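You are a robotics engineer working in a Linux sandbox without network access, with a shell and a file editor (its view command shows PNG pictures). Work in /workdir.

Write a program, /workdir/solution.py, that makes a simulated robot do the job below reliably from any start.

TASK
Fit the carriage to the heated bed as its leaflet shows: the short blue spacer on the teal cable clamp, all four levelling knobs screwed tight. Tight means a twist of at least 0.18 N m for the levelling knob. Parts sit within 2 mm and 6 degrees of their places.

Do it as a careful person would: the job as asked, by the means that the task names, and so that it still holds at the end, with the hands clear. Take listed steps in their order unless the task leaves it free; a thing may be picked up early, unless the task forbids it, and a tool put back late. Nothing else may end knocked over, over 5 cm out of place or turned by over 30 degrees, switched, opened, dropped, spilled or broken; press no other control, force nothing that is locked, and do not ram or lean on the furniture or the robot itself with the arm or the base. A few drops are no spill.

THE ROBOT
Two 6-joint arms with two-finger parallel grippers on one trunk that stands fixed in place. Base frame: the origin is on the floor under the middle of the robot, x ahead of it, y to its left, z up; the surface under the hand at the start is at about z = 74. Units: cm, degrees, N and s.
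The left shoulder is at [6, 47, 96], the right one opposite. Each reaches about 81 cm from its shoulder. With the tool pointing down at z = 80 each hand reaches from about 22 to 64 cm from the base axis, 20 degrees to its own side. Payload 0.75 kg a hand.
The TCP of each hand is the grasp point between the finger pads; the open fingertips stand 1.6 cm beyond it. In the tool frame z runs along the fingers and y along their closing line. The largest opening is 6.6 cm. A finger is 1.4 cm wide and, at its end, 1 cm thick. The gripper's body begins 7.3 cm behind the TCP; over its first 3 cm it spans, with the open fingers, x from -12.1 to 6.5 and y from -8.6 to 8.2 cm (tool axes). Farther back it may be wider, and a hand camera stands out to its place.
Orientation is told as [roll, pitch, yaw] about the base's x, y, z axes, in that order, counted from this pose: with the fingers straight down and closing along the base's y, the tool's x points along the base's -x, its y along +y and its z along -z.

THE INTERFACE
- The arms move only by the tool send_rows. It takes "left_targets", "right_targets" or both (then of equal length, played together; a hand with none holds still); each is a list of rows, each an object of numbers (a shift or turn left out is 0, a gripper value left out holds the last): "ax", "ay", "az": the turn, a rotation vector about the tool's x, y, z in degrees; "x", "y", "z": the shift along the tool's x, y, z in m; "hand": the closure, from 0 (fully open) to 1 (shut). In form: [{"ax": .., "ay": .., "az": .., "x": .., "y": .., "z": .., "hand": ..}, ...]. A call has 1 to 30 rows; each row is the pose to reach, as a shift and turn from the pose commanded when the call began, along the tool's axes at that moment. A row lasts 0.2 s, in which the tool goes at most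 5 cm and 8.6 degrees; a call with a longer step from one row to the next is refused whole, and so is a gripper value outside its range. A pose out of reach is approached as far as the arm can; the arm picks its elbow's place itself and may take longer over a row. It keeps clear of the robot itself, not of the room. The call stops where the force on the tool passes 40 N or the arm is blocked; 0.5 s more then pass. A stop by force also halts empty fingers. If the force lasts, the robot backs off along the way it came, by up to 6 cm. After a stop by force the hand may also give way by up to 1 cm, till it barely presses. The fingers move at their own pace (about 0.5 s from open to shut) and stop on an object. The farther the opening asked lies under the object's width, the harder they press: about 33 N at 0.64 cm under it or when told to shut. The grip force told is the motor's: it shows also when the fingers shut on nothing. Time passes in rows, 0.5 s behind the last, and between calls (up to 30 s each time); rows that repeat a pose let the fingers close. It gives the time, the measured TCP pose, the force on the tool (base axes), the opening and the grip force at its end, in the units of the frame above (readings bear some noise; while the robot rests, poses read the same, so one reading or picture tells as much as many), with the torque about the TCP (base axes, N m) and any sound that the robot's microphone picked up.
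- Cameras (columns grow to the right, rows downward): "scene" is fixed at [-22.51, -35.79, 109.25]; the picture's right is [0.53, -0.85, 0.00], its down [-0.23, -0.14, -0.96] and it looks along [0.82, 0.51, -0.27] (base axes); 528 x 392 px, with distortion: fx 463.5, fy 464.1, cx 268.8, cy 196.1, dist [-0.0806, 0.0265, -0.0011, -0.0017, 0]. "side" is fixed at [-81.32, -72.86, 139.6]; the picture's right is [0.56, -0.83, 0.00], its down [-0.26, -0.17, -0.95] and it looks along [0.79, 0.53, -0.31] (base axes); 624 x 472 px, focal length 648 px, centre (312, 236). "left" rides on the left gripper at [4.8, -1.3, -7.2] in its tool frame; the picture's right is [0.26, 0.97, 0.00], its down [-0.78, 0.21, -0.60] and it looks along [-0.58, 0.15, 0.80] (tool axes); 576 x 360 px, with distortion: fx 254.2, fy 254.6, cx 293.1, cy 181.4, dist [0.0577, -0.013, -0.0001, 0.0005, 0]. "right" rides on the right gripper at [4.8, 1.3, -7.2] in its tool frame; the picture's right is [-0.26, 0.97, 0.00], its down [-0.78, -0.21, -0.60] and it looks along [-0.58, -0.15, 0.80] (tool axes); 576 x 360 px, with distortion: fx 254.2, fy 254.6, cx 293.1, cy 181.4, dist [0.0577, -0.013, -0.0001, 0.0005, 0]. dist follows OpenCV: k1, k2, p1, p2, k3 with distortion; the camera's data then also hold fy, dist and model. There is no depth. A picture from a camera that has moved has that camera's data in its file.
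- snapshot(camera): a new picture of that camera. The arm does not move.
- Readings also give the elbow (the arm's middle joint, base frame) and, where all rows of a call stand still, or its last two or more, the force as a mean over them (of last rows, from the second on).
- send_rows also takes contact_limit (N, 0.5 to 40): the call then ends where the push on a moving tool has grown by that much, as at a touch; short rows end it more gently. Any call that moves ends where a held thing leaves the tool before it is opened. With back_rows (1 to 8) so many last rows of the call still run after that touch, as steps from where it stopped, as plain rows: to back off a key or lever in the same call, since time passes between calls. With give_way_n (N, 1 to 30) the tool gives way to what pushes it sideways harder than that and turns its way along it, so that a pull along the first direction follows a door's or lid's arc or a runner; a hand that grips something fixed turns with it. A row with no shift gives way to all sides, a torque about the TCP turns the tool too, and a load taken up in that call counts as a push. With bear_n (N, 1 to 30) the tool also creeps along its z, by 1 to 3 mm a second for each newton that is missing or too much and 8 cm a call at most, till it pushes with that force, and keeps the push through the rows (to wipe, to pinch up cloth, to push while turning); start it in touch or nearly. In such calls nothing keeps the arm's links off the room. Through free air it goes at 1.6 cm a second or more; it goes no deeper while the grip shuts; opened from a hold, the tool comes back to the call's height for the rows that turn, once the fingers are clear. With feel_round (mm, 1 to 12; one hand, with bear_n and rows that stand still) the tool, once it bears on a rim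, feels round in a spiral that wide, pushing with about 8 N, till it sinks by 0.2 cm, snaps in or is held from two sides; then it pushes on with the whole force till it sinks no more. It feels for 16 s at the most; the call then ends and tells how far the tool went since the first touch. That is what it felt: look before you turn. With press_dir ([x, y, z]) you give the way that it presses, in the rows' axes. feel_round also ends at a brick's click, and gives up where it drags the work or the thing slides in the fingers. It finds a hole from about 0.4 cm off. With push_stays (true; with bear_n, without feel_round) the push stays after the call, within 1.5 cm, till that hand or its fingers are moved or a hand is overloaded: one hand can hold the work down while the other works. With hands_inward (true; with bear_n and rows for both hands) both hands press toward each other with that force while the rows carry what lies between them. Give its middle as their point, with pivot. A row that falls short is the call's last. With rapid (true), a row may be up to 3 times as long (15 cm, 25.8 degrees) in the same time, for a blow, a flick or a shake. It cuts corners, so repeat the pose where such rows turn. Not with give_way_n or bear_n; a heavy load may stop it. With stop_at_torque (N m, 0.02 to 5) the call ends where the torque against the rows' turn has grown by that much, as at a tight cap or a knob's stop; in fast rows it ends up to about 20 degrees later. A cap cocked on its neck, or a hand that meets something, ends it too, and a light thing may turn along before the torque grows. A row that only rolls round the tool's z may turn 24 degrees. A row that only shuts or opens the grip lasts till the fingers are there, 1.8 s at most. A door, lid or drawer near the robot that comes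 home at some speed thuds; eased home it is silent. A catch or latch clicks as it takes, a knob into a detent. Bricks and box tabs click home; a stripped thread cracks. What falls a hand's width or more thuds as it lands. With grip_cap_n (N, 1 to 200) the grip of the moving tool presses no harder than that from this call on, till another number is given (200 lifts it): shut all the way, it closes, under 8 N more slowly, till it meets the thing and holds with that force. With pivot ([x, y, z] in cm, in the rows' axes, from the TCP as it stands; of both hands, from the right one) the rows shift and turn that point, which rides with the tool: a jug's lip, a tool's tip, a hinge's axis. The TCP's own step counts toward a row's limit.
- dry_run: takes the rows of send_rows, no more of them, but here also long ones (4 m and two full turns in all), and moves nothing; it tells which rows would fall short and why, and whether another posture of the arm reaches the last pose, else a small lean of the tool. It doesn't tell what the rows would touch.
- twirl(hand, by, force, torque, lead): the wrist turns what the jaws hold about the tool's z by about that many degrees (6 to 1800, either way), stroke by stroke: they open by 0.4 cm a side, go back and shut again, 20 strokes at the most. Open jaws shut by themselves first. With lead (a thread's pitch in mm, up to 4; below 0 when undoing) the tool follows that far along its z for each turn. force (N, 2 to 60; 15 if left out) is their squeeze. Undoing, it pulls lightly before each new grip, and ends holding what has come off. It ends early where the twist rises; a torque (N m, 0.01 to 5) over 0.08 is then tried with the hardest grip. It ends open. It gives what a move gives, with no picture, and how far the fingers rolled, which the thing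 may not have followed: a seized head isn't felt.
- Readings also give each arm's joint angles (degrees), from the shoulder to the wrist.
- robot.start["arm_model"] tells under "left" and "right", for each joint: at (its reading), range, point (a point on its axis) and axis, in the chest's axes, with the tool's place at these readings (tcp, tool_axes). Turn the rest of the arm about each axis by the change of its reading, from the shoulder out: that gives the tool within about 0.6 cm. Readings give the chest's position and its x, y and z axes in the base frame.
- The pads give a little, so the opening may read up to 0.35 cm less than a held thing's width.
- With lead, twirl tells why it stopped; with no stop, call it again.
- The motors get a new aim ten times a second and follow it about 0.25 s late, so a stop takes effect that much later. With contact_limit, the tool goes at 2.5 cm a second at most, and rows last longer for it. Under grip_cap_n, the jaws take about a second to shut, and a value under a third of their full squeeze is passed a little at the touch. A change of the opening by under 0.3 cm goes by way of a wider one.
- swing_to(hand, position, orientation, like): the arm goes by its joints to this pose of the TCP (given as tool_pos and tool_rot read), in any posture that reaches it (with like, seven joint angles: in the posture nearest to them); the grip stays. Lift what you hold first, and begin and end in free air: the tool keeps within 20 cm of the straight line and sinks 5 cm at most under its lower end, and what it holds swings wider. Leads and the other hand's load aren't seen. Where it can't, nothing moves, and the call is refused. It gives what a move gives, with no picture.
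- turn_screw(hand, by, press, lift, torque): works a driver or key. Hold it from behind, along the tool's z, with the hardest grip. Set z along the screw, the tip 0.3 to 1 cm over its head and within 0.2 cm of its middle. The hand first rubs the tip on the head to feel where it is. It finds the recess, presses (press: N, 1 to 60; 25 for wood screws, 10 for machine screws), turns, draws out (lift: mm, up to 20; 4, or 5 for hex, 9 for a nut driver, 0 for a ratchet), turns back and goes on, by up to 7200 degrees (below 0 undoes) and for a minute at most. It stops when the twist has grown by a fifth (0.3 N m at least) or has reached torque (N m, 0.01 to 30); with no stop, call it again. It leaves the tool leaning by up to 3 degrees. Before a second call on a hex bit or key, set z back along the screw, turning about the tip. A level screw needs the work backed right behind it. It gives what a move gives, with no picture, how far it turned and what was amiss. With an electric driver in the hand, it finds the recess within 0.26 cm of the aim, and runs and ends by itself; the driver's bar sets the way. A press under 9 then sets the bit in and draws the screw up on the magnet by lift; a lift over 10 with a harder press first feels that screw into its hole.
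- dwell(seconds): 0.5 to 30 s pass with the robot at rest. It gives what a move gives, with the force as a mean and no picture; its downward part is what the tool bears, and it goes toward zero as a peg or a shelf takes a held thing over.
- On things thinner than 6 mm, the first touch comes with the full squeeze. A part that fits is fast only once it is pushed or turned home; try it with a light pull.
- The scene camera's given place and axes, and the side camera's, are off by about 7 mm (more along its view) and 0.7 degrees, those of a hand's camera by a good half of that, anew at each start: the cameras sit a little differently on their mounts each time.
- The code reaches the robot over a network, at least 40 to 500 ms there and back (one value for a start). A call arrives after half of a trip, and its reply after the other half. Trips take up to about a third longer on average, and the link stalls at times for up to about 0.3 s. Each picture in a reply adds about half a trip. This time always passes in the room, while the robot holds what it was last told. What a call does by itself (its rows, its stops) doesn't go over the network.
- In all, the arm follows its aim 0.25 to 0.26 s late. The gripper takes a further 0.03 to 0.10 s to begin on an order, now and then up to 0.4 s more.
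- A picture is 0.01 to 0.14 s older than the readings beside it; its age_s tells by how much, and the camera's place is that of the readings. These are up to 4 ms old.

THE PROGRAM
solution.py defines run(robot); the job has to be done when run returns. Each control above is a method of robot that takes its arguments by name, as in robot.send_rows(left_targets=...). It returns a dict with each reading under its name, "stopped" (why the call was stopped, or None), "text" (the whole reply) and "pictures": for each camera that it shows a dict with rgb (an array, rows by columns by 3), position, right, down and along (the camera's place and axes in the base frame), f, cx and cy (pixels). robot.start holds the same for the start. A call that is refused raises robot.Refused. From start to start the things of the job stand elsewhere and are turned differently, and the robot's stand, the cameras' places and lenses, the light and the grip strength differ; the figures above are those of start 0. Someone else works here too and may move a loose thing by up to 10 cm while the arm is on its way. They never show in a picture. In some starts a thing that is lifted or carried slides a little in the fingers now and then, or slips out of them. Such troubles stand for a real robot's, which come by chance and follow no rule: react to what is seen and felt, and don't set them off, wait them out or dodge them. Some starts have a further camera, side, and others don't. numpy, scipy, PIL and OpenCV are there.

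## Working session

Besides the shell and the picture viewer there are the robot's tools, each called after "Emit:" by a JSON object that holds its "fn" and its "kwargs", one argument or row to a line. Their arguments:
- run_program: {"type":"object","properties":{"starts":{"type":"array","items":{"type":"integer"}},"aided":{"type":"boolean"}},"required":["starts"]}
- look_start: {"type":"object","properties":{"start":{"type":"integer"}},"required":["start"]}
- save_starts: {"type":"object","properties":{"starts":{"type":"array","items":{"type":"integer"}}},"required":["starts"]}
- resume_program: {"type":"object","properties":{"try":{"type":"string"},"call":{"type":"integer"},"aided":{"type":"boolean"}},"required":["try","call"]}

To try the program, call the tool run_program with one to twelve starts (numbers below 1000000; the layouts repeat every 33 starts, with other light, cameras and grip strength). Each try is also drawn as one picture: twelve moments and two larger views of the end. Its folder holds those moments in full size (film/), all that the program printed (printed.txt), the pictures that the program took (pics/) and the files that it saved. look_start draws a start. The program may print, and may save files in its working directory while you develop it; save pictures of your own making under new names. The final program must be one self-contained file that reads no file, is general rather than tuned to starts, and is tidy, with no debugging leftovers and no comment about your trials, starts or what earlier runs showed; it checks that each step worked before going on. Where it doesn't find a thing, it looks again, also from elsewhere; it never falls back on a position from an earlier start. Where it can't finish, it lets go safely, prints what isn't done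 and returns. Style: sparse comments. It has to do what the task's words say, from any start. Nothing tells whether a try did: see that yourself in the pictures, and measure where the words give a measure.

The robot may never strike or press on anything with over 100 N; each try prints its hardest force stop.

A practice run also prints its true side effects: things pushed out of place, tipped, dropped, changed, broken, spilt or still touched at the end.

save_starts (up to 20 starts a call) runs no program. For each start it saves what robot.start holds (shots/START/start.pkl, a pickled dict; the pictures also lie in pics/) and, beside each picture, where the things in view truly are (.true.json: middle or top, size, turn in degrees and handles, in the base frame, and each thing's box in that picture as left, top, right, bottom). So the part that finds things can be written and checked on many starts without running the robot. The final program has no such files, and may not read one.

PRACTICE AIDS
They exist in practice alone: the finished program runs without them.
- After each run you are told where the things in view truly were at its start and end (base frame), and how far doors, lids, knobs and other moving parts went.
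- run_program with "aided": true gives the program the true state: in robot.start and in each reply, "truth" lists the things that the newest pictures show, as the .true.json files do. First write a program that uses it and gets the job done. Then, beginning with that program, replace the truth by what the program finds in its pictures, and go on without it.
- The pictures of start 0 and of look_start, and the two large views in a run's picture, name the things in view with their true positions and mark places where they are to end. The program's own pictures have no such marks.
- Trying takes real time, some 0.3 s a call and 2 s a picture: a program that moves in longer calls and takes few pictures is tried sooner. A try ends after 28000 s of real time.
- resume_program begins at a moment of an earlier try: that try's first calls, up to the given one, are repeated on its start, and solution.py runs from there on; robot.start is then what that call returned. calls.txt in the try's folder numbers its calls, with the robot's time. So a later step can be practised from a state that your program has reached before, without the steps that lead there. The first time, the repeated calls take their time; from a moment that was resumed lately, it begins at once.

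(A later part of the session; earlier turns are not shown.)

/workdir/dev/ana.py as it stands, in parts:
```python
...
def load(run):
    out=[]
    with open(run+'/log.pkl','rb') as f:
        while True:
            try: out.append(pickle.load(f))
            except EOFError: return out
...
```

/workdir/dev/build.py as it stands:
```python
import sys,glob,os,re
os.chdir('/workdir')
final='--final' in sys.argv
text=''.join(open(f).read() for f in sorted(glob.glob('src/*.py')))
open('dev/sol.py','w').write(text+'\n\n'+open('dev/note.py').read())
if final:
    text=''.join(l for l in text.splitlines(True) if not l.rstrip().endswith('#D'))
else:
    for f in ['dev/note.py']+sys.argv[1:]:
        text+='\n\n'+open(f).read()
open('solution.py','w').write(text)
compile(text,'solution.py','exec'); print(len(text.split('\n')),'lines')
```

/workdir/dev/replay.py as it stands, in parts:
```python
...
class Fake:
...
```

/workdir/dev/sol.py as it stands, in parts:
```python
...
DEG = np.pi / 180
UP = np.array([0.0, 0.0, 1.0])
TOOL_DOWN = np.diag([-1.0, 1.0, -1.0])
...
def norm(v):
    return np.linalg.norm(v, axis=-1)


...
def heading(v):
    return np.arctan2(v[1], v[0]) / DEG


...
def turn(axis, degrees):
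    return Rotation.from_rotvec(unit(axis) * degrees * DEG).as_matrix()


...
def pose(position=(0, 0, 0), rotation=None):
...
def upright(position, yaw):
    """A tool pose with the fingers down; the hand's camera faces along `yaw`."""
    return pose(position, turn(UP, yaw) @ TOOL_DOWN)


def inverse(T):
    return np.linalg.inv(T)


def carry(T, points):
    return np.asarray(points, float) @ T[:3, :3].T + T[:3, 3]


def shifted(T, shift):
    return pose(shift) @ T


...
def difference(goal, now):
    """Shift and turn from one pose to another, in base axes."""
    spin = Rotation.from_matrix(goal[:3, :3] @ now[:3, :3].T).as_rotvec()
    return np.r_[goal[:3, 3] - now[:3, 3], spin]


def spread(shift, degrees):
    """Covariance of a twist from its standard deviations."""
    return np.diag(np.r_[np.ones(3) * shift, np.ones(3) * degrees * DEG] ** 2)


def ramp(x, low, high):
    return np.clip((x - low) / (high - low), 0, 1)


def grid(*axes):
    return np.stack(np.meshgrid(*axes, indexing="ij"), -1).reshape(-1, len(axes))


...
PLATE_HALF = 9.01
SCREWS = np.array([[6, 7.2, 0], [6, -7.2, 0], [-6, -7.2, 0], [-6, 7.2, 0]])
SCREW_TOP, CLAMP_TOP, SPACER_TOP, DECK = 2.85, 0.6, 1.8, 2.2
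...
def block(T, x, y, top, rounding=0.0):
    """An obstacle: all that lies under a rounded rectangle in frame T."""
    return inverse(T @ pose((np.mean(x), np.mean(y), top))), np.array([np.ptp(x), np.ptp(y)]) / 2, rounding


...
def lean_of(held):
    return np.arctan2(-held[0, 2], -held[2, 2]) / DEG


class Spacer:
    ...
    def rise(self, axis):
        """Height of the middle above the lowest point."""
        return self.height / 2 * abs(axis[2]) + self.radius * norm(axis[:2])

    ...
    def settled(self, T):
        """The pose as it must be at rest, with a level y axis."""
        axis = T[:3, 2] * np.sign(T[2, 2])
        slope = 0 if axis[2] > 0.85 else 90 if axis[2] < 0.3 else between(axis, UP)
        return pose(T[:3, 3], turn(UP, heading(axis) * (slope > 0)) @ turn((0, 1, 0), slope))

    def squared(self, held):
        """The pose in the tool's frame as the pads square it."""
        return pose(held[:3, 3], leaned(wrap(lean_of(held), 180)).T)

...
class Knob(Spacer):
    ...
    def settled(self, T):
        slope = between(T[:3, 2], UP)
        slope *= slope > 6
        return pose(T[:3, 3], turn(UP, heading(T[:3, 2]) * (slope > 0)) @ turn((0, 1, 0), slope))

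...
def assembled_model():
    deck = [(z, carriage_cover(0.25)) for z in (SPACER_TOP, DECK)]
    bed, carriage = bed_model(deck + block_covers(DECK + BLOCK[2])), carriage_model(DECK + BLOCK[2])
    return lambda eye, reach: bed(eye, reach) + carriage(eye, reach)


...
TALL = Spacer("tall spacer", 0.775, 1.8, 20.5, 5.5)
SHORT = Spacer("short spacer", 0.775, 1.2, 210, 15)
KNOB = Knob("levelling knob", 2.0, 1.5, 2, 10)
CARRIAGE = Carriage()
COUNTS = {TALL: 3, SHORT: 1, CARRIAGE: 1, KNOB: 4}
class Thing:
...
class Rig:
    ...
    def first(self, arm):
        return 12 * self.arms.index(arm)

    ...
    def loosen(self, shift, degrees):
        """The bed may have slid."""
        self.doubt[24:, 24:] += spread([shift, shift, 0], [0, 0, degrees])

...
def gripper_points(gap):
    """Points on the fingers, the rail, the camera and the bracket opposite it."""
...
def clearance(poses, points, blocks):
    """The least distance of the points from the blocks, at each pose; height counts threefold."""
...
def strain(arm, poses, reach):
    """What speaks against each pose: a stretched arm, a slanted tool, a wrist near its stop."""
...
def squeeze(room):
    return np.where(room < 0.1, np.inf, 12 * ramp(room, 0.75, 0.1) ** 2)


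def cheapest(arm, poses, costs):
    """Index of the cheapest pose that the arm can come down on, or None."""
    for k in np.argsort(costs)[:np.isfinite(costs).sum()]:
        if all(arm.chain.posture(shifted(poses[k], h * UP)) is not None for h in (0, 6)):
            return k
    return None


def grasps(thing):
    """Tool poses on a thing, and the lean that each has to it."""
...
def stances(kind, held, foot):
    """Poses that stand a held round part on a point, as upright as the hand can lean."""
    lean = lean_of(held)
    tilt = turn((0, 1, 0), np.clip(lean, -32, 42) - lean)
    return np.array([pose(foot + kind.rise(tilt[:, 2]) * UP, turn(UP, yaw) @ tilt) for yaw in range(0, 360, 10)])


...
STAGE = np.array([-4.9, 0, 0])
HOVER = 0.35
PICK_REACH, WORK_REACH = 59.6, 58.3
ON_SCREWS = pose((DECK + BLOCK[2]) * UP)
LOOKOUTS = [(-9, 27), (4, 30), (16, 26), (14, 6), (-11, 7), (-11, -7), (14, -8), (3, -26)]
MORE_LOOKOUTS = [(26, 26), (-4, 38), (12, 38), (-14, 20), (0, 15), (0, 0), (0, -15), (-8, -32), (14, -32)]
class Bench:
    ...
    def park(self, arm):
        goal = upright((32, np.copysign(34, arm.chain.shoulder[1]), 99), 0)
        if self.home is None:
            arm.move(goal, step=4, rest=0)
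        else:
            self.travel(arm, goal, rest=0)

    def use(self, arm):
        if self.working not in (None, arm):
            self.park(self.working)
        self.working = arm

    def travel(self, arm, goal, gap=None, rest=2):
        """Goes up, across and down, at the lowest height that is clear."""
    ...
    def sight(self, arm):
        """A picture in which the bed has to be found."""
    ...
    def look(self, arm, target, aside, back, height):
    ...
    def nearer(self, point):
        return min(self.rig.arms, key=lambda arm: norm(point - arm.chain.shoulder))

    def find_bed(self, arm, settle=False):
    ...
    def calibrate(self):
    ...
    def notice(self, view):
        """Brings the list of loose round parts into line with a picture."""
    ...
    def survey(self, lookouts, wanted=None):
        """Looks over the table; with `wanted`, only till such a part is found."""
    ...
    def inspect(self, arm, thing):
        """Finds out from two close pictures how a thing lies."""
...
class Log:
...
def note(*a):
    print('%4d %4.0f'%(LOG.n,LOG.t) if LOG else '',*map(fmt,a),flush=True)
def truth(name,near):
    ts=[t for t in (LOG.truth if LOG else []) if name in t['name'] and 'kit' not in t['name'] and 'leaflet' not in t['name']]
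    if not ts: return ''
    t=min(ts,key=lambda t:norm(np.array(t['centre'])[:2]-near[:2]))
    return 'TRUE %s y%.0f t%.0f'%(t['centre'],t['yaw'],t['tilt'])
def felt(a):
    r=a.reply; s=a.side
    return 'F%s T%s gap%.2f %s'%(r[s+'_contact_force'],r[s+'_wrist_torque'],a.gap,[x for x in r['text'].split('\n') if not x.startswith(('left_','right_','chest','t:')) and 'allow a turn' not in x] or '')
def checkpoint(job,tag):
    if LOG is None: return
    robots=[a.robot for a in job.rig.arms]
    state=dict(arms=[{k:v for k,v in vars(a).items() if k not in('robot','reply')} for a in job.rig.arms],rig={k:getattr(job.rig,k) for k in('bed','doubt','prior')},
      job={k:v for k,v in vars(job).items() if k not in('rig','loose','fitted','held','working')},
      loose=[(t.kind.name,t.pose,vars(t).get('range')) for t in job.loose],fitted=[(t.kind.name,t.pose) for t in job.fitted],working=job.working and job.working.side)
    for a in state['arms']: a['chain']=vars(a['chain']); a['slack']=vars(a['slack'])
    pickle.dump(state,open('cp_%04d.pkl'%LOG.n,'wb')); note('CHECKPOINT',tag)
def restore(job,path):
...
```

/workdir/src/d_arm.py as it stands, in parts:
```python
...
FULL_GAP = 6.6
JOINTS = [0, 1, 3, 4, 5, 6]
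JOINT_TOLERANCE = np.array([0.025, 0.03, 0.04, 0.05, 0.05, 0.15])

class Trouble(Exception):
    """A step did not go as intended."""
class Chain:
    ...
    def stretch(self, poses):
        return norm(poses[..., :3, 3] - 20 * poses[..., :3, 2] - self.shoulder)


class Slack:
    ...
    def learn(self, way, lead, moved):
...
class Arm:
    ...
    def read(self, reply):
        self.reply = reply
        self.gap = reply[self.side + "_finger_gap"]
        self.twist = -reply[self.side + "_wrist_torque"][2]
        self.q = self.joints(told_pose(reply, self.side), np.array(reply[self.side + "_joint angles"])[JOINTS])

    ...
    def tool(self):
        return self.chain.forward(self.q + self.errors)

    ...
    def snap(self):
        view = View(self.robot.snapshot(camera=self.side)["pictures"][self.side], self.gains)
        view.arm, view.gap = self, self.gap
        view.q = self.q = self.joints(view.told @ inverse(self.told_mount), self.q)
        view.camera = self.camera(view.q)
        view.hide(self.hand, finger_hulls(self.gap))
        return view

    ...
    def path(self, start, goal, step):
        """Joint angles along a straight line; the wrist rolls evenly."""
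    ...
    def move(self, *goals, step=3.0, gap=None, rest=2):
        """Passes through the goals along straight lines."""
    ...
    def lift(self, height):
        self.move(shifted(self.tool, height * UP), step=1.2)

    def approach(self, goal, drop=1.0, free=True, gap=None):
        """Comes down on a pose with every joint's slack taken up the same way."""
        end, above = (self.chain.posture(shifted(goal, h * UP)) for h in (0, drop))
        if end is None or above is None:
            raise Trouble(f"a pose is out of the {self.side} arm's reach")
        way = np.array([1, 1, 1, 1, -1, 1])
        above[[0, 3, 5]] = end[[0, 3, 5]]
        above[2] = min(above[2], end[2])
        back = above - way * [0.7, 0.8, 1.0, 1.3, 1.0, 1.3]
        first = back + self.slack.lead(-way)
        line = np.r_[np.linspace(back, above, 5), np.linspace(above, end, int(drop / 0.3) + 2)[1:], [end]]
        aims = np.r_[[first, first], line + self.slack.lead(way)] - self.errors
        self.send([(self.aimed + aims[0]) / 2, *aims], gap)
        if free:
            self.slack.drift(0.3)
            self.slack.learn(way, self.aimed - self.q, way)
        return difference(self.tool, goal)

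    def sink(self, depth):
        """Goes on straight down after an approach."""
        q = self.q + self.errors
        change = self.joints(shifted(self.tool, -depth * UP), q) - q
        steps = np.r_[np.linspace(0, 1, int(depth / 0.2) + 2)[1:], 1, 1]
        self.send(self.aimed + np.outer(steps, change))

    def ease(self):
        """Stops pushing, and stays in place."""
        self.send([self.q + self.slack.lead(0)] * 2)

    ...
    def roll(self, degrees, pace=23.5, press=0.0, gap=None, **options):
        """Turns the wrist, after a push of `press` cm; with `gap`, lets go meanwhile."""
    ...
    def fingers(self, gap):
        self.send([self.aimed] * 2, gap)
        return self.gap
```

```bash
cd /workdir; cat > src/h_job.py <<'E'


# ---------------------------------------------------------------- the job

PITCH, KNOB_CAUGHT = 0.07, 2.64
ROLL_LIMIT = 163


class Job(Bench):

    # ---- planning

    def stage(self):
        return STAGE + DECK * UP * any(t.kind is CARRIAGE for t in self.fitted)

    def stance(self, arm, kind, held, foot, reach=WORK_REACH, blocks=()):
        """Cost and bed-frame pose of the best way to stand a held part on a point of the bed."""
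        places = np.array([ON_SCREWS @ pose(rotation=turn(UP, a)) for a in (0, 180)]
                          if kind is CARRIAGE else stances(kind, held, foot))
        tools = self.rig.bed @ places @ inverse(held)
        eyes = (places @ inverse(held) @ inverse(arm.hand))[:, :3, 3]
        costs = strain(arm, tools, reach) + norm(eyes[:, :2]) / 4 + 8 * ramp(eyes[:, 2] - places[:, 2, 3], 7, 3) ** 2
        costs += squeeze(clearance(tools, gripper_points(kind.opening), blocks))
        k = cheapest(arm, tools, costs)
        return (np.inf, None) if k is None else (costs[k], places[k])

    def destination(self, arm, kind, held, screws, blocks=()):
        """Cost, pose and screw for a held part; the screw is None where it has to be set down first."""
        if kind is CARRIAGE:
            return *self.stance(arm, kind, held, None, blocks=blocks), 0
        lean = lean_of(held)
        cost, place = self.stance(arm, kind, held, self.stage(), PICK_REACH, blocks)
        options = [(cost / 2 + 14 + max(-32 - lean, lean - 42, 0) / 3, place, None)]
        if kind is KNOB and abs(lean) < 6 and abs(held[0, 3]) < 0.3:
            held = pose(held[:3, 3], TOOL_DOWN)
        elif kind is KNOB or not -33 < lean < 36:
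            screws = []
        for screw in screws:
            options.append((*self.stance(arm, kind, held, SCREWS[screw] + SCREW_TOP * UP, blocks=blocks), screw))
        return min(options, key=lambda option: option[0])

    def plan(self, thing, screws):
        """Cost, arm and in-hand pose of the best way to pick a thing up."""
        kind, blocks = thing.kind, self.blocks(but=thing)
        tools, leans = grasps(thing)
        tools[:, 2, 3] -= self.height_error(thing, blocks)
        room = squeeze(clearance(tools, gripper_points(kind.opening), blocks)) + 1.5 * (np.arange(len(tools)) % 2)
        tools[:, 2, 3] += self.height_error(thing, blocks)
        best = (np.inf, None, None)
        for arm in self.rig.arms:
            costs = strain(arm, tools, PICK_REACH) + room + 2 * (arm is not self.working)
            for lean in sorted(set(leans), key=lambda lean: costs[leans == lean].min()):
                k = cheapest(arm, tools, np.where((leans == lean) & (costs < best[0]), costs, np.inf))
                if k is not None:
                    held = inverse(tools[k]) @ thing.pose
                    cost = costs[k] + self.destination(arm, kind, kind.squared(held), screws)[0]
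                    best = min(best, (cost, arm, held), key=lambda option: option[0])
        return best

    def height_error(self, thing, blocks):
        """How far a thing that lies flat seems to be above what bears it."""
        if thing.kind is CARRIAGE or 0.1 < thing.pose[2, 2] < 0.99:
            return 0
        foot = pose(thing.place - thing.kind.rise(thing.pose[:3, 2]) * UP)
        return np.clip(clearance(foot[None], np.zeros((1, 3)), blocks)[0] / 3, -1, 1)

    def choose(self, kind, screws):
        for lookouts in (LOOKOUTS, MORE_LOOKOUTS):
            if not any(t.kind is kind for t in self.loose):
                self.survey(lookouts, kind)
        options = []
        for thing in [t for t in self.loose if t.kind is kind]:
            cost, arm, _ = self.plan(thing, screws)
            x, y, _ = carry(inverse(self.home), thing.place)
            options.append((min(cost, 60) + 40 * (x > 21.5) + np.hypot(x + 8, y + 3) / 6, arm, thing))
        if not options:
            raise Trouble(f"no {kind.name} was found")
        _, arm, thing = min(options, key=lambda option: option[0])
        return arm or self.nearer(thing.place), thing

    # ---- handling

    def pick(self, arm, thing, held):
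        kind = thing.kind
        self.use(arm)
        self.travel(arm, shifted(thing.pose @ inverse(held), 4.5 * UP), gap=kind.opening, rest=0)
        arm.approach(shifted(thing.pose @ inverse(held), 2.4 * UP))
        view = self.snap(arm)
        fit = kind.fit(view, inverse(view.camera), thing.pose, spread([0.4, 0.4, 0.25], 2))
        note("hover", kind.name, fit.pose[:3, 3] - thing.place, fit.hits, fit.share, "lean", lean_of(held), arm.side)  #D
        if fit.share < 0.45:
            thing.range = 20
            self.notice(view)
            raise Trouble(f"the {kind.name} is no longer there")
        thing.pose = fit.pose if kind is CARRIAGE else pose(fit.pose[:3, 3], thing.pose[:3, :3])
        goal = thing.pose @ inverse(held)
        for _ in range(3):
            miss = arm.approach(goal, 2.4, free=False)[:3]
            note("at", miss @ goal[:3, :3], felt(arm))  #D
            if (np.abs(miss @ goal[:3, :3]) < (0.17, 0.35, 0.25)).all():
                break
            arm.slack.learn(APPROACH_WAY, arm.aimed - arm.q, APPROACH_WAY * (miss[2] < 0.1))
        held = inverse(arm.tool) @ thing.pose
        held[1, 3] = 0
        if abs(arm.fingers(0) - kind.width + 0.15) > 0.45:
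            raise Trouble(f"the {kind.name} wasn't caught ({arm.gap:.2f} cm)")
        self.loose.remove(thing)
        self.held = Thing(kind, kind.squared(held))
        arm.lift(4)
        self.snap(arm)
        note("picked", held, self.held.pose, self.held.fit.hits, self.held.fit.share, felt(arm))  #D

    def fetch(self, kind, screws):
        """Gets a part into a hand that can fit it: the arm, the part's pose there, and its screw."""
        arm, thing = self.choose(kind, screws)
        for _ in range(4):
            self.inspect(arm, thing)
            cost, arm, held = self.plan(thing, screws)
            note("plan", kind.name, float(cost), arm and arm.side, held)  #D
            if arm is None:
                raise Trouble(f"there is no way to take hold of a {kind.name}")
            self.pick(arm, thing, held)
            cost, place, screw = self.destination(arm, kind, self.held.pose, screws, self.blocks())
            note("destination", float(cost), place, screw)  #D
            if place is None:
                raise Trouble(f"the {kind.name} can't be brought to the bed")
            if screw is not None:
                return arm, place, screw
            thing = self.set_down(arm, place)
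            arm = self.plan(thing, screws)[1] or arm
        raise Trouble(f"no good hold on a {kind.name} was found")

    def tool_for(self, place):
        held = self.held.pose
        if self.held.kind is KNOB and abs(lean_of(held)) < 6:
            held = pose(held[:3, 3], TOOL_DOWN)
        return self.rig.bed @ place @ inverse(held)

    def offset(self, arm, place):
        """How far the held thing is from a place: sideways, at the worst of its holes, and upward."""
        holes = SCREWS if self.held.kind is CARRIAGE else -self.held.kind.height / 2 * UP[None]
        miss = carry(inverse(self.rig.bed) @ arm.tool @ self.held.pose, holes) - carry(place, holes)
        note("   offset", miss.mean(0), norm(miss[:, :2]).max(), miss[:, 2] if len(miss) > 1 else "", "held", self.held.pose[:3, 3], lean_of(self.held.pose), self.held.fit.hits, self.held.fit.share, "bed", self.rig.fit.hits, self.rig.fit.share, "F", np.array(arm.reply[arm.side + "_contact_force"]), truth(self.held.kind.name, arm.tool[:3, 3]), truth("heated bed", arm.tool[:3, 3]))  #D
        return norm(miss[:, :2]).max(), miss[:, 2]

    def bring(self, arm, place):
        self.travel(arm, shifted(self.tool_for(place), 2.0 * UP))
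        self.sight(arm)

    def align(self, arm, place, tolerance):
        """Holds the thing just over a place; gives its height there."""
        for attempt in range(8):
            arm.approach(shifted(self.tool_for(place), HOVER * UP))
            self.sight(arm)
            aside, above = self.offset(arm, place)
            if aside < tolerance * (1 + 0.12 * attempt) and np.abs(above - HOVER).max() < 0.3:
                return above.mean()
        raise Trouble(f"the {self.held.kind.name} couldn't be brought over its place")

    def let_go(self, arm, place):
        thing = Thing(self.held.kind, self.rig.bed @ place)
        arm.ease()
        arm.fingers(thing.kind.opening)
        self.held = None
        self.loose.append(thing)
        arm.lift(3.5)
        return thing

    def set_down(self, arm, place):
        self.bring(arm, place)
        arm.sink(self.align(arm, place, 0.3) + 0.1)
        self.rig.loosen(0.05, 0.3)
        thing = self.let_go(arm, place)
        thing.pose = pose(thing.place)
        return thing

    def lower(self, arm, place, push, least, tolerance):
        """Brings the held thing down over the screws' tips till it has gone on by `least`."""
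        self.bring(arm, place)
        for _ in range(5):
            arm.sink(self.align(arm, place, tolerance) + push)
            self.rig.loosen(0.1, 0.5)
            self.sight(arm)
            aside, above = self.offset(arm, place)
            if above.max() < -least and aside < 0.25:
                return
            note("not on")  #D
        raise Trouble(f"the {self.held.kind.name} didn't go on")

    def confirm(self, arm, thing, seat):
        """Checks in a picture that a part sits in its place."""
        self.rig.loosen(0.1, 0.5)
        self.fitted.append(Thing(thing.kind, seat))
        self.loose.remove(thing)
        view = self.sight(arm)
        fit = thing.kind.fit(view, inverse(view.camera) @ self.rig.bed, seat, spread(0.2, 2))
        miss = fit.pose[:3, 3] - seat[:3, 3]
        note("confirm", thing.kind.name, miss, fit.hits, fit.share, truth(thing.kind.name, thing.place), truth("heated bed", thing.place))  #D
        if fit.share < 0.45 or norm(miss) > 0.3:
            self.fitted.pop()
            self.notice(view)
            raise Trouble(f"the {thing.kind.name} isn't in its place")

    def free_screws(self, *kinds):
        taken = [t.place for t in self.fitted if t.kind in kinds]
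        return [k for k, screw in enumerate(SCREWS) if all(norm((place - screw)[:2]) > 1 for place in taken)]

    # ---- the leaflet's steps

    def fit_spacer(self, kind):
        screws = [k for k in self.free_screws(TALL, SHORT) if (k == 0) == (kind is SHORT)]
        arm, place, screw = self.fetch(kind, screws)
        self.lower(arm, place, 0.85, 0.4, 0.08)
        thing = self.let_go(arm, place)
        self.confirm(arm, thing, pose(SCREWS[screw] + (SPACER_TOP - kind.height / 2) * UP))

    def fit_carriage(self, kind):
        arm, seat, _ = self.fetch(kind, [])
        self.lower(arm, shifted(seat, (SCREW_TOP - SPACER_TOP) * UP), 1.0, 0.5, 0.1)
        self.confirm(arm, self.let_go(arm, seat), seat)
        self.rig.model = assembled_model()

    def fit_knob(self, kind):
        arm, place, screw = self.fetch(kind, self.within_reach(self.free_screws(KNOB)))
        self.lower(arm, place, 0.55, 0.1, 0.09)
        self.tighten(arm, place)
        seat = pose(SCREWS[screw] + (DECK + kind.height / 2) * UP)
        self.confirm(arm, self.let_go(arm, seat), seat)

    def tighten(self, arm, place):
        """Screws the held knob down, stroke by stroke, till it resists."""
        arm.ease()
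        turned, free_run = 0, (KNOB_CAUGHT - DECK) / PITCH * 360 - 600
        while turned < free_run + 1800:
            start, late = arm.q[5], turned + arm.q[5] + ROLL_LIMIT > free_run
            ended = not arm.roll(arm.aimed[5] + ROLL_LIMIT, 12 if late else 23.5, 0.45 * late, stop_at_torque=0.13)
            turned += start - arm.q[5]
            note("stroke", float(turned), arm.twist, arm.tool[:3, 3], felt(arm), truth("knob", arm.tool[:3, 3]), truth("heated bed", arm.tool[:3, 3]))  #D
            if ended and self.firm(arm):
                return
            if arm.q[5] < 25 - ROLL_LIMIT:
                arm.ease()
                arm.roll(arm.aimed[5] - ROLL_LIMIT, gap=KNOB.width + 0.9)
                if abs(arm.gap - KNOB.width + 0.2) > 0.4:
                    raise Trouble("the knob came off its screw")
        raise Trouble("a knob didn't get tight")

    def firm(self, arm):
        """Turns on in small steps, pressing the bed down; True once the twist is ample."""
        arm.ease()
        arm.roll(0, press=0.5)
        for _ in range(8):
            if arm.aimed[5] < -ROLL_LIMIT - 3:
                break
            arm.roll(5)
            note("firm", arm.twist, arm.q[5], arm.aimed[5], felt(arm), truth("knob", arm.tool[:3, 3]), truth("heated bed", arm.tool[:3, 3]))  #D
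            if arm.twist > 0.42:
                return True
        arm.ease()
        return False

    # ---- shifting the bed

    def served(self, shifts, screws):
        """For each shift of the bed, which screws one upright hand can reach, along with the stage."""
        def reaches(arm, point, limit):
            return arm.chain.stretch(upright(carry(self.rig.bed, point + 4.5 * UP), 0) + moves) < limit

        moves = np.zeros((len(shifts), 4, 4))
        moves[:, :3, 3] = shifts
        borne = [carry(inverse(self.home), carry(self.rig.bed, SCREWS[k]) + shifts)[:, 0] > -13 for k in screws]
        return np.transpose([on & np.any([reaches(arm, SCREWS[k], WORK_REACH - 0.5) & reaches(arm, STAGE, PICK_REACH - 0.7)
                                          for arm in self.rig.arms], 0) for k, on in zip(screws, borne)])

    def within_reach(self, screws):
        """The screws whose knobs can be fitted now; slides the bed where there are none."""
        for _ in range(3):
            now = self.served(np.zeros((1, 3)), screws)[0]
            if now.any():
                return [k for k, served in zip(screws, now) if served]
            places = carry(self.home, grid(np.arange(-11, 1, 0.5), np.arange(-9, 4.1, 0.5), [0]))
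            shifts = (places - self.rig.bed[:3, 3]) * (1, 1, 0)
            doubt = grid((-0.5, 0.5), (-0.5, 0.5), [0])
            count = np.all([self.served(shifts + d, screws) for d in doubt], 0).sum(1)
            costs = norm(shifts) - 30 * (count > 0) - 5 * count
            for thing in self.loose:
                costs += 8 * (np.abs(thing.place - places)[:, :2].max(1) < PLATE_HALF + 2.3)
            self.slide(shifted(self.rig.bed, shifts[costs.argmin()]))
        raise Trouble("a screw is out of reach")

    def slide(self, goal):
        """Slides the bed over the board by the carriage's belt block."""
        carriage = next(t for t in self.fitted if t.kind is CARRIAGE)
        tools = grasps(Thing(CARRIAGE, self.rig.bed @ carriage.pose))[0][::2]
        ends = goal @ inverse(self.rig.bed) @ tools
        room = squeeze(clearance(tools, gripper_points(CARRIAGE.opening), self.blocks(but=carriage)))
        options = []
        for arm in self.rig.arms:
            costs = strain(arm, tools, PICK_REACH - 0.5) + strain(arm, ends, PICK_REACH - 0.5) + room
            k = cheapest(arm, tools, costs)
            if k is not None:
                options.append((costs[k], arm, inverse(self.rig.bed) @ tools[k]))
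        if not options:
            raise Trouble("the bed can't be shifted")
        _, arm, grasp = min(options, key=lambda option: option[0])
        note("slide", goal[:3, 3] - self.rig.bed[:3, 3], arm.side, grasp)  #D
        self.use(arm)
        self.travel(arm, shifted(self.rig.bed @ grasp, 3.5 * UP), gap=CARRIAGE.opening)
        self.sight(arm)
        arm.approach(self.rig.bed @ grasp, 2.4, free=False)
        if abs(arm.fingers(0) - CARRIAGE.width + 0.15) > 0.45:
            raise Trouble("the belt block wasn't caught")
        grasp = inverse(self.rig.bed) @ arm.tool
        arm.move(goal @ grasp, step=0.5)
        moved = arm.tool @ inverse(grasp)
        self.rig.bed = pose((*moved[:2, 3], goal[2, 3]), turn(UP, heading(moved[:, 0]) - heading(goal[:, 0])) @ goal[:3, :3])
        self.rig.loosen(0.4, 2)
        arm.ease()
        arm.fingers(CARRIAGE.opening)
        arm.lift(4)
        self.sight(arm)
        note("slid", self.rig.bed[:3, 3] - goal[:3, 3], truth("heated bed", goal[:3, 3]))  #D

    # ---- the whole

    def recover(self):
        """Frees the hand after a mishap and finds the bed again."""
        arm, held = self.working, self.held
        if held and arm.gap > held.kind.width - 0.6:
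            arm.lift(2)
            place = self.stance(arm, held.kind, held.pose, self.stage(), PICK_REACH, self.blocks())[1]
            self.set_down(arm, place)
        self.held = None
        arm.fingers(min(arm.gap + 1.6, FULL_GAP))
        arm.lift(3)
        self.rig.loosen(0.3, 1)
        if not self.look(arm, self.rig.bed[:3, 3], 0, 9, 13).on_bed:
            self.find_bed(arm)

    def work(self):
        steps = ((TALL, self.fit_spacer), (SHORT, self.fit_spacer),
                 (CARRIAGE, self.fit_carriage), (KNOB, self.fit_knob))
        for kind, step in steps:
            mishaps = 0
            while sum(t.kind is kind for t in self.fitted) < COUNTS[kind]:
                checkpoint(self, kind.name)  #D
                try:
                    step(kind)
                except Trouble as trouble:
                    note("TROUBLE", trouble)  #D
                    mishaps += 1
                    if mishaps > 3:
                        raise
                    self.recover()
        away = difference(self.rig.bed, self.home)
        if norm(away[:2]) > 2.5 or abs(away[5]) > 12 * DEG:
            self.slide(self.home)
        self.park(self.working)
E
python3 - <<'E'
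p='/workdir/src/d_arm.py'; s=open(p).read()
s=s.replace("        way = np.array([1, 1, 1, 1, -1, 1])\n","        way = APPROACH_WAY\n")
s=s.replace("JOINT_TOLERANCE =","APPROACH_WAY = np.array([1, 1, 1, 1, -1, 1])\nJOINT_TOLERANCE =")
open(p,'w').write(s)
E
cat > dev/main.py <<'E'
def run(robot):
    import os,json,traceback
    cfg=json.load(open('/workdir/dev/resume.json')) if robot.start['t']>0 else None
    robot=Log(robot,cfg['call'] if cfg else 0); job=Job(robot)
    try:
        if cfg: restore(job,'/workdir/runs/%s/cp_%04d.pkl'%(cfg['try'],cfg['call']))
        else: job.calibrate(); job.survey(LOOKOUTS)
        job.work(); note('DONE')
    except Exception: note('FAILED',traceback.format_exc())
    note('cpu',time.process_time())
E
python3 dev/build.py dev/main.py
cat > tmp/plan.py <<'E'
import sys,json,glob; sys.path.insert(0,'/workdir/dev')
from replay import *
def layout(s):
    st=pickle.load(open(f'/workdir/shots/{s}/start.pkl','rb')); job=Job(Fake(st)); th={}
    for f in glob.glob(f'/workdir/shots/{s}/pics/*.true.json'):
        for t in json.load(open(f))['things']: th[(t['name'],tuple(t['centre']))]=t
    T=list(th.values()); b=[t for t in T if t['name']=='heated bed'][0]['centre']
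    job.home=job.rig.bed=pose((b[0]-.4,b[1],75.3))
    for t in T:
        k={'tall spacer':TALL,'short spacer':SHORT,'levelling knob':KNOB,'bed carriage':CARRIAGE}.get(t['name'])
        if k is CARRIAGE: job.loose.append(Thing(k,pose(np.array(t['centre'])+.2*UP,turn(UP,t['yaw']-90))))
        elif k: job.loose.append(Thing(k,k.settled(pose(t['centre'],turn((0,1,0),t['tilt']*np.sign(t['centre'][0]-b[0]))))))
    job.working=job.rig.right
    return job
if __name__=='__main__':
  for s in map(int,sys.argv[1:]):
    job=layout(s); t0=time.time(); out=[]
    def slide(goal): out.append('SLIDE%s'%(goal[:2,3]-job.home[:2,3])); job.rig.bed=goal
    job.slide=slide
    for kind in (TALL,TALL,TALL,SHORT,CARRIAGE,KNOB,KNOB,KNOB,KNOB):
        screws=job.within_reach(job.free_screws(KNOB)) if kind is KNOB else [k for k in job.free_screws(TALL,SHORT) if (k==0)==(kind is SHORT)]
        arm,thing=job.choose(kind,screws); txt=kind.name[0].upper()+str((thing.place-job.home[:3,3])[:2].round())
        for n in range(3):
            cost,arm,held=job.plan(thing,screws)
            if arm is None: txt+=' NOPLAN'; screw=screws[0] if screws else 0; job.loose.remove(thing); break
            job.working=arm; job.loose.remove(thing)
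            c,place,screw=job.destination(arm,kind,kind.squared(held),screws,job.blocks())
            txt+=' %s%.0f(%.0f)>%s'%(arm.side[0],lean_of(held),cost,screw if place is not None else 'NOPLACE')
            if screw is not None: break
            thing=Thing(kind,pose(carry(job.rig.bed,job.stage()+kind.height/2*UP))); job.loose.append(thing)
        job.fitted.append(Thing(kind,ON_SCREWS if kind is CARRIAGE else pose(SCREWS[screw]+(2.95 if kind is KNOB else 1.8-kind.height/2)*UP)))
        out.append(txt)
    print(s,job.home[:2,3],' | '.join(out),'%.0fs'%(time.time()-t0),flush=True)
E
(OMP_NUM_THREADS=1 python3 tmp/plan.py $(seq 0 16) > tmp/p1.txt 2>&1 &  OMP_NUM_THREADS=1 python3 tmp/plan.py $(seq 17 32) > tmp/p2.txt 2>&1; wait); cat tmp/p1.txt tmp/p2.txt | sed 's/\. / /g; s/\.\]/]/g; s/  */ /g'
```

```text
1784 lines
0 [46.5 5.5] T[ 6 13] l-0(4)>3 | T[12 2] l26(7)>2 | T[18 13] l32(10)>1 | S[ 8 24] l10(2)>0 | C[ -6 -21] r-34(12)>0 | L[-10 30] l-0(3)>3 | SLIDE[-2 2] | L[ 2 33] l-0(1)>0 | L[10 30] l-0(4)>2 | SLIDE[-8 -3.5] | L[24 27] l26(18)>None r-0(6)>1 8s
1 [41.5 0.5] T[12 -3] r26(5)>1 | T[16 -6] r26(7)>3 | T[-15 26] NOPLAN | S[ 9 23] l10(4)>0 | C[ 1 -31] r-20(5)>0 | L[-1 17] l-0(4)>3 | L[ 1 30] l-0(4)>0 | L[-14 17] l-10(16)>None r-0(4)>2 | SLIDE[-1 -0.5] | L[17 5] l26(21)>None r-0(6)>1 8s
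2 [51.5 0.5] T[-15 12] l-10(4)>3 | T[ 7 28] l-32(10)>2 | T[17 27] l26(18)>None r26(11)>1 | S[13 -9] r38(23)>None l26(9)>0 | C[ 2 -26] r35(18)>0 | SLIDE[-5.5 -9 ] | L[-4 13] l-26(20)>None r-0(3)>2 | L[-13 20] l-26(20)>None r-0(4)>1 | L[-5 32] l-26(20)>None r-0(6)>3 | SLIDE[-11 -0.5] | L[13 32] l10(18)>None l-0(4)>0 13s
3 [41.5 5.5] T[ 2 20] l-0(4)>3 | T[15 1] l26(5)>2 | T[15 -7] r32(12)>1 | S[10 26] l-0(3)>0 | C[ -6 -24] r-28(7)>0 | L[-8 17] l-0(3)>0 | L[13 17] l-0(1)>3 | L[18 23] l-0(5)>2 | SLIDE[-3.5 -3 ] | L[-14 17] l-10(16)>None r-0(6)>1 10s
4 [46.5 5.5] T[14 31] l-0(4)>3 | T[13 5] l26(6)>2 | T[-16 8] l-50(32)>None l32(10)>1 | S[-8 33] l10(2)>0 | C[ -2 -24] r-34(12)>0 | L[-2 17] l-0(3)>3 | SLIDE[-2 2] | L[ 7 23] l-0(1)>0 | L[-14 21] l-0(6)>2 | SLIDE[-8 -3.5] | L[-14 30] l-18(16)>None r-0(6)>1 8s
5 [41.5 5.5] T[-6 18] l-0(4)>3 | T[ 9 32] l10(2)>2 | T[ 12 -14] r18(7)>1 | S[ 4 30] l-0(3)>0 | C[ -8 -24] r-28(7)>0 | L[-13 16] l-0(3)>0 | L[-3 32] l-0(1)>3 | L[14 5] l18(16)>None l-0(4)>2 | SLIDE[-3.5 -3 ] | L[23 27] l-18(16)>None r-0(6)>1 10s
6 [41.5 5.5] T[-12 2] r-10(3)>2 | T[-0 18] l-0(4)>3 | T[-5 22] l26(5)>1 | S[-2 30] l-0(1)>0 | C[ 9 -28] r-28(9)>0 | L[ 2 25] l-0(3)>0 | L[17 13] l10(15)>None l-0(1)>3 | L[15 -0] l26(18)>None l-0(4)>2 | SLIDE[-3.5 -3 ] | L[19 21] l-32(21)>None r-0(6)>1 10s
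7 [41.5 0.5] T[ 7 28] l-0(4)>3 | T[17 8] l26(6)>2 | T[-2 34] l32(11)>1 | S[13 10] l18(3)>0 | C[ -2 -22] r-20(5)>0 | L[-4 23] l-0(4)>3 | L[-10 31] l-0(4)>0 | L[14 28] l-0(14)>None r-0(4)>2 | SLIDE[-1 -0.5] | L[18 17] l18(18)>None r-0(6)>1 12s
8 [41.5 0.5] T[-15 19] l-0(4)>3 | T[12 14] l18(4)>2 | T[15 31] l32(11)>1 | S[ 5 20] l10(2)>0 | C[ -3 -27] r-20(5)>0 | L[ 0 13] l-0(4)>3 | L[-7 20] l-0(4)>0 | L[ 9 30] l-0(14)>None r-0(4)>2 | SLIDE[-1 -0.5] | L[29 23] NOPLAN 8s
9 [41.5 0.5] T[-7 11] l-0(4)>3 | T[11 18] l18(4)>2 | T[13 5] l32(11)>1 | S[-15 33] l-10(3)>0 | C[ -1 -25] r-20(5)>0 | L[ 5 25] l-0(4)>3 | L[-5 33] l-0(4)>0 | L[14 31] l-0(14)>None r-0(4)>2 | SLIDE[-1 -0.5] | L[26 26] l-32(20)>None r-0(6)>1 11s
10 [41.5 10.5] T[-0 17] l-0(3)>2 | T[-8 30] l-0(2)>3 | T[-15 32] NOPLAN | S[-15 19] l-0(1)>0 | C[ 9 -24] r-34(13)>0 | L[ 5 15] l-0(3)>0 | L[14 7] l-0(2)>2 | L[ 0 31] l-0(1)>3 | SLIDE[-2.5 2.5] | L[ 7 29] l-0(4)>1 6s
11 [46.5 0.5] T[-15 -3] r-0(2)>2 | T[-7 32] l-0(4)>3 | T[ 16 -10] r32(12)>1 | S[-0 19] l18(6)>0 | C[ 11 -26] r20(10)>0 | L[ 7 14] l-0(4)>3 | SLIDE[-6 -0.5] | L[-5 26] l-0(4)>0 | L[ 8 30] l-0(14)>None r-0(4)>2 | L[14 24] l10(17)>None r-0(6)>1 13s
12 [41.5 0.5] T[-2 18] l-0(4)>3 | T[ 7 32] l18(4)>2 | T[20 8] l32(13)>1 | S[13 33] l10(2)>0 | C[ -2 -24] r-20(5)>0 | L[-13 -2] r-0(2)>2 | L[-9 30] l-0(4)>3 | L[15 24] l-0(5)>0 | SLIDE[-1 -0.5] | L[-14 8] l-26(16)>None r-0(6)>1 10s
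13 [41.5 0.5] T[-6 21] l-0(4)>3 | T[13 17] l18(4)>2 | T[18 20] l32(11)>1 | S[15 28] l10(2)>0 | C[ 4 -24] r-20(5)>0 | L[ 0 27] l-0(4)>3 | L[-8 32] l-0(4)>0 | L[-15 12] l-10(16)>None r-0(4)>2 | SLIDE[-1 -0.5] | L[ 6 30] l-0(16)>None r-0(6)>1 11s
14 [46.5 5.5] T[-10 12] l-0(4)>3 | T[ 1 30] l18(4)>2 | T[ 7 32] l32(10)>1 | S[ 6 12] l10(2)>0 | C[ 0 -21] r-34(12)>0 | L[-8 28] l-0(3)>3 | SLIDE[-2 2] | L[12 18] l-0(3)>0 | L[-14 21] l-0(7)>2 | SLIDE[-8 -3.5] | L[17 29] l10(15)>None r-0(6)>1 8s
15 [41.5 5.5] T[-12 -5] r-0(2)>2 | T[-13 6] l-0(4)>3 | T[-9 28] l26(5)>1 | S[-2 18] l-0(1)>0 | C[ 2 -31] r-28(7)>0 | L[12 26] l-0(3)>0 | L[-8 34] l-0(1)>3 | L[17 5] l26(17)>None l-0(4)>2 | SLIDE[-3.5 -3 ] | L[18 -2] l32(22)>None r-0(6)>1 11s
16 [41.5 0.5] T[ 4 17] l-0(4)>3 | T[11 13] l18(4)>2 | T[-5 30] l32(11)>1 | S[ 8 20] l10(2)>0 | C[ 8 -20] r-20(5)>0 | L[-13 -6] r-0(2)>2 | L[-13 22] l-0(4)>3 | L[14 22] l-0(5)>0 | SLIDE[-1 -0.5] | L[11 33] l-0(14)>None r-0(6)>1 11s
17 [41.5 0.5] T[-12 11] r18(4)>1 | T[ 4 21] l-0(4)>3 | T[18 -9] r26(9)>2 | S[16 4] l26(9)>0 | C[ 7 -23] r-10(6)>0 | L[-4 13] l-0(4)>3 | L[ 7 29] l-0(4)>0 | L[-14 -3] l-10(16)>None r-0(4)>2 | SLIDE[-1 -0.5] | L[15 29] l-0(16)>None r-0(6)>1 11s
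18 [46.5 0.5] T[-16 24] l-0(4)>3 | T[ 6 29] l26(7)>2 | T[20 27] l18(18)>None r18(7)>1 | S[-6 21] l18(6)>0 | C[ -1 -30] r-28(7)>0 | L[-12 16] l-0(3)>3 | SLIDE[-6 -0.5] | L[ 0 19] l-0(4)>0 | L[ 1 31] l-0(14)>None r-0(4)>2 | L[14 5] l32(23)>None r-0(6)>1 10s
19 [41.5 0.5] T[ 14 -11] r18(3)>1 | T[ 4 19] l-0(4)>3 | T[ 1 29] l18(4)>2 | S[12 19] l10(2)>0 | C[ 10 -28] r-20(6)>0 | L[-2 23] l-0(4)>3 | L[-11 32] l-0(5)>0 | L[15 10] l18(16)>None r-0(4)>2 | SLIDE[-1 -0.5] | L[14 31] l-0(16)>None r-0(6)>1 12s
20 [41.5 0.5] T[ 9 19] l-0(4)>3 | T[ 4 26] l18(4)>2 | T[20 14] l32(11)>1 | S[10 28] l10(2)>0 | C[ -3 -23] r-20(5)>0 | L[-11 29] l-0(4)>3 | L[14 1] l32(20)>None r-0(4)>2 | L[19 24] l44(26)>None l-0(5)>0 | SLIDE[-1 -0.5] | L[19 8] NOPLAN 9s
21 [41.5 0.5] T[12 18] l-0(4)>3 | T[15 -6] r26(8)>1 | T[-16 8] NOPLAN | S[-8 13] l10(4)>0 | C[ 9 -20] r-20(5)>0 | L[ 6 13] l-0(4)>3 | L[-11 22] l-0(4)>0 | L[ 3 23] l-0(14)>None r-0(4)>2 | SLIDE[-1 -0.5] | L[13 29] l-0(16)>None r-0(6)>1 9s
22 [41.5 5.5] T[14 8] l10(4)>2 | T[13 19] l-0(2)>3 | T[-12 28] l26(5)>1 | S[-15 14] l-0(1)>0 | C[ 9 -27] r-28(7)>0 | L[-13 8] l-0(3)>0 | L[ 1 30] l-0(1)>3 | L[-14 -4] l-26(16)>None l-0(4)>2 | SLIDE[-3.5 -3 ] | L[16 -8] r32(23)>None r-0(4)>1 9s
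23 [41.5 0.5] T[ 7 26] l-0(4)>3 | T[12 28] l18(4)>2 | T[12 32] l32(11)>1 | S[-11 12] l10(2)>0 | C[ -2 -31] r-20(5)>0 | L[-10 19] l-0(4)>3 | L[15 21] l-0(5)>0 | L[ 7 32] l-0(14)>None r-0(4)>2 | SLIDE[-1 -0.5] | L[18 9] l26(20)>None r-0(6)>1 10s
24 [41.5 10.5] T[15 12] l-0(3)>2 | T[11 17] l-0(2)>3 | T[20 23] l18(2)>1 | S[18 3] l18(3)>0 | C[ 2 -32] r-34(13)>0 | L[-10 28] l-0(3)>0 | L[13 26] l-0(1)>2 | L[ 2 32] l-0(1)>3 | SLIDE[-2.5 2.5] | L[13 3] l10(15)>None l-0(4)>1 8s
25 [41.5 0.5] T[-3 14] l-0(4)>3 | T[16 12] l18(4)>2 | T[ 3 26] l32(11)>1 | S[ 2 33] l10(2)>0 | C[ -3 -23] r-20(5)>0 | L[-6 23] l-0(4)>3 | L[12 32] l-0(5)>0 | L[-14 17] l-32(16)>None r-0(4)>2 | SLIDE[-1 -0.5] | L[15 1] l32(22)>None r-0(6)>1 11s
26 [41.5 0.5] T[ 2 16] l-0(4)>3 | T[16 25] l18(4)>2 | T[16 29] l32(11)>1 | S[10 26] l10(2)>0 | C[ 7 -24] r-20(5)>0 | L[-10 18] l-0(4)>3 | L[-7 29] l-0(4)>0 | L[ 4 32] l-0(14)>None r-0(4)>2 | SLIDE[-1 -0.5] | L[15 4] l26(20)>None r-0(6)>1 10s
27 [41.5 0.5] T[14 27] l-0(4)>3 | T[20 24] l18(4)>2 | T[20 10] l32(12)>1 | S[-15 22] NOPLAN | C[ 4 -25] r-20(5)>0 | L[-6 25] l-0(4)>3 | L[ 6 29] l-0(4)>0 | L[-14 32] l-26(16)>None r-0(4)>2 | SLIDE[-1 -0.5] | L[16 -6] r26(19)>None r-0(4)>1 8s
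28 [41.5 0.5] T[-11 14] l-0(4)>3 | T[-8 15] l18(4)>2 | T[-6 32] l32(11)>1 | S[-12 22] l10(2)>0 | C[ 4 -30] r-20(5)>0 | L[ 4 23] l-0(4)>3 | L[14 30] l-0(5)>0 | L[18 10] l26(18)>None r-0(4)>2 | SLIDE[-1 -0.5] | L[17 -0] r38(24)>None r-0(4)>1 11s
29 [41.5 0.5] T[-15 17] l-0(4)>3 | T[ 4 25] l18(4)>2 | T[20 24] l32(11)>1 | S[-3 23] l10(2)>0 | C[ -0 -26] r-20(5)>0 | L[ 6 16] l-0(4)>3 | L[-6 28] l-0(4)>0 | L[14 32] l-0(14)>None r-0(4)>2 | SLIDE[-1 -0.5] | L[18 15] l18(18)>None r-0(6)>1 11s
30 [41.5 5.5] T[ 6 18] l-0(4)>3 | T[ 14 -10] r26(8)>1 | T[17 -3] l32(12)>2 | S[14 2] l18(3)>0 | C[ 3 -26] r-28(7)>0 | L[ 4 13] l-0(3)>0 | L[ 1 27] l-0(1)>3 | L[11 31] l-0(4)>2 | SLIDE[-2.5 -4 ] | L[-14 -5] l-26(16)>None r-0(6)>1 9s
31 [46.5 5.5] T[-12 -2] r-10(2)>2 | T[-15 19] l10(9)>3 | T[-15 13] l-50(32)>None l32(10)>1 | S[18 26] l18(3)>0 | C[ 6 -29] r-34(12)>0 | L[-13 24] l-0(3)>3 | SLIDE[-2 2] | L[-8 32] l-0(1)>0 | L[ 0 -15] r-0(8)>2 | SLIDE[-8 -3.5] | L[ 9 31] l-0(16)>None r-0(6)>1 8s
32 [41.5 0.5] T[-6 27] l-0(4)>3 | T[ 1 32] l18(4)>2 | T[15 4] l32(11)>1 | S[10 30] l10(2)>0 | C[ 12 -25] r-20(5)>0 | L[-10 -16] r-0(2)>2 | L[-10 22] l-0(4)>3 | L[13 18] l-0(5)>0 | SLIDE[-1 -0.5] | L[16 -2] r32(23)>None r-0(4)>1 9s
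```

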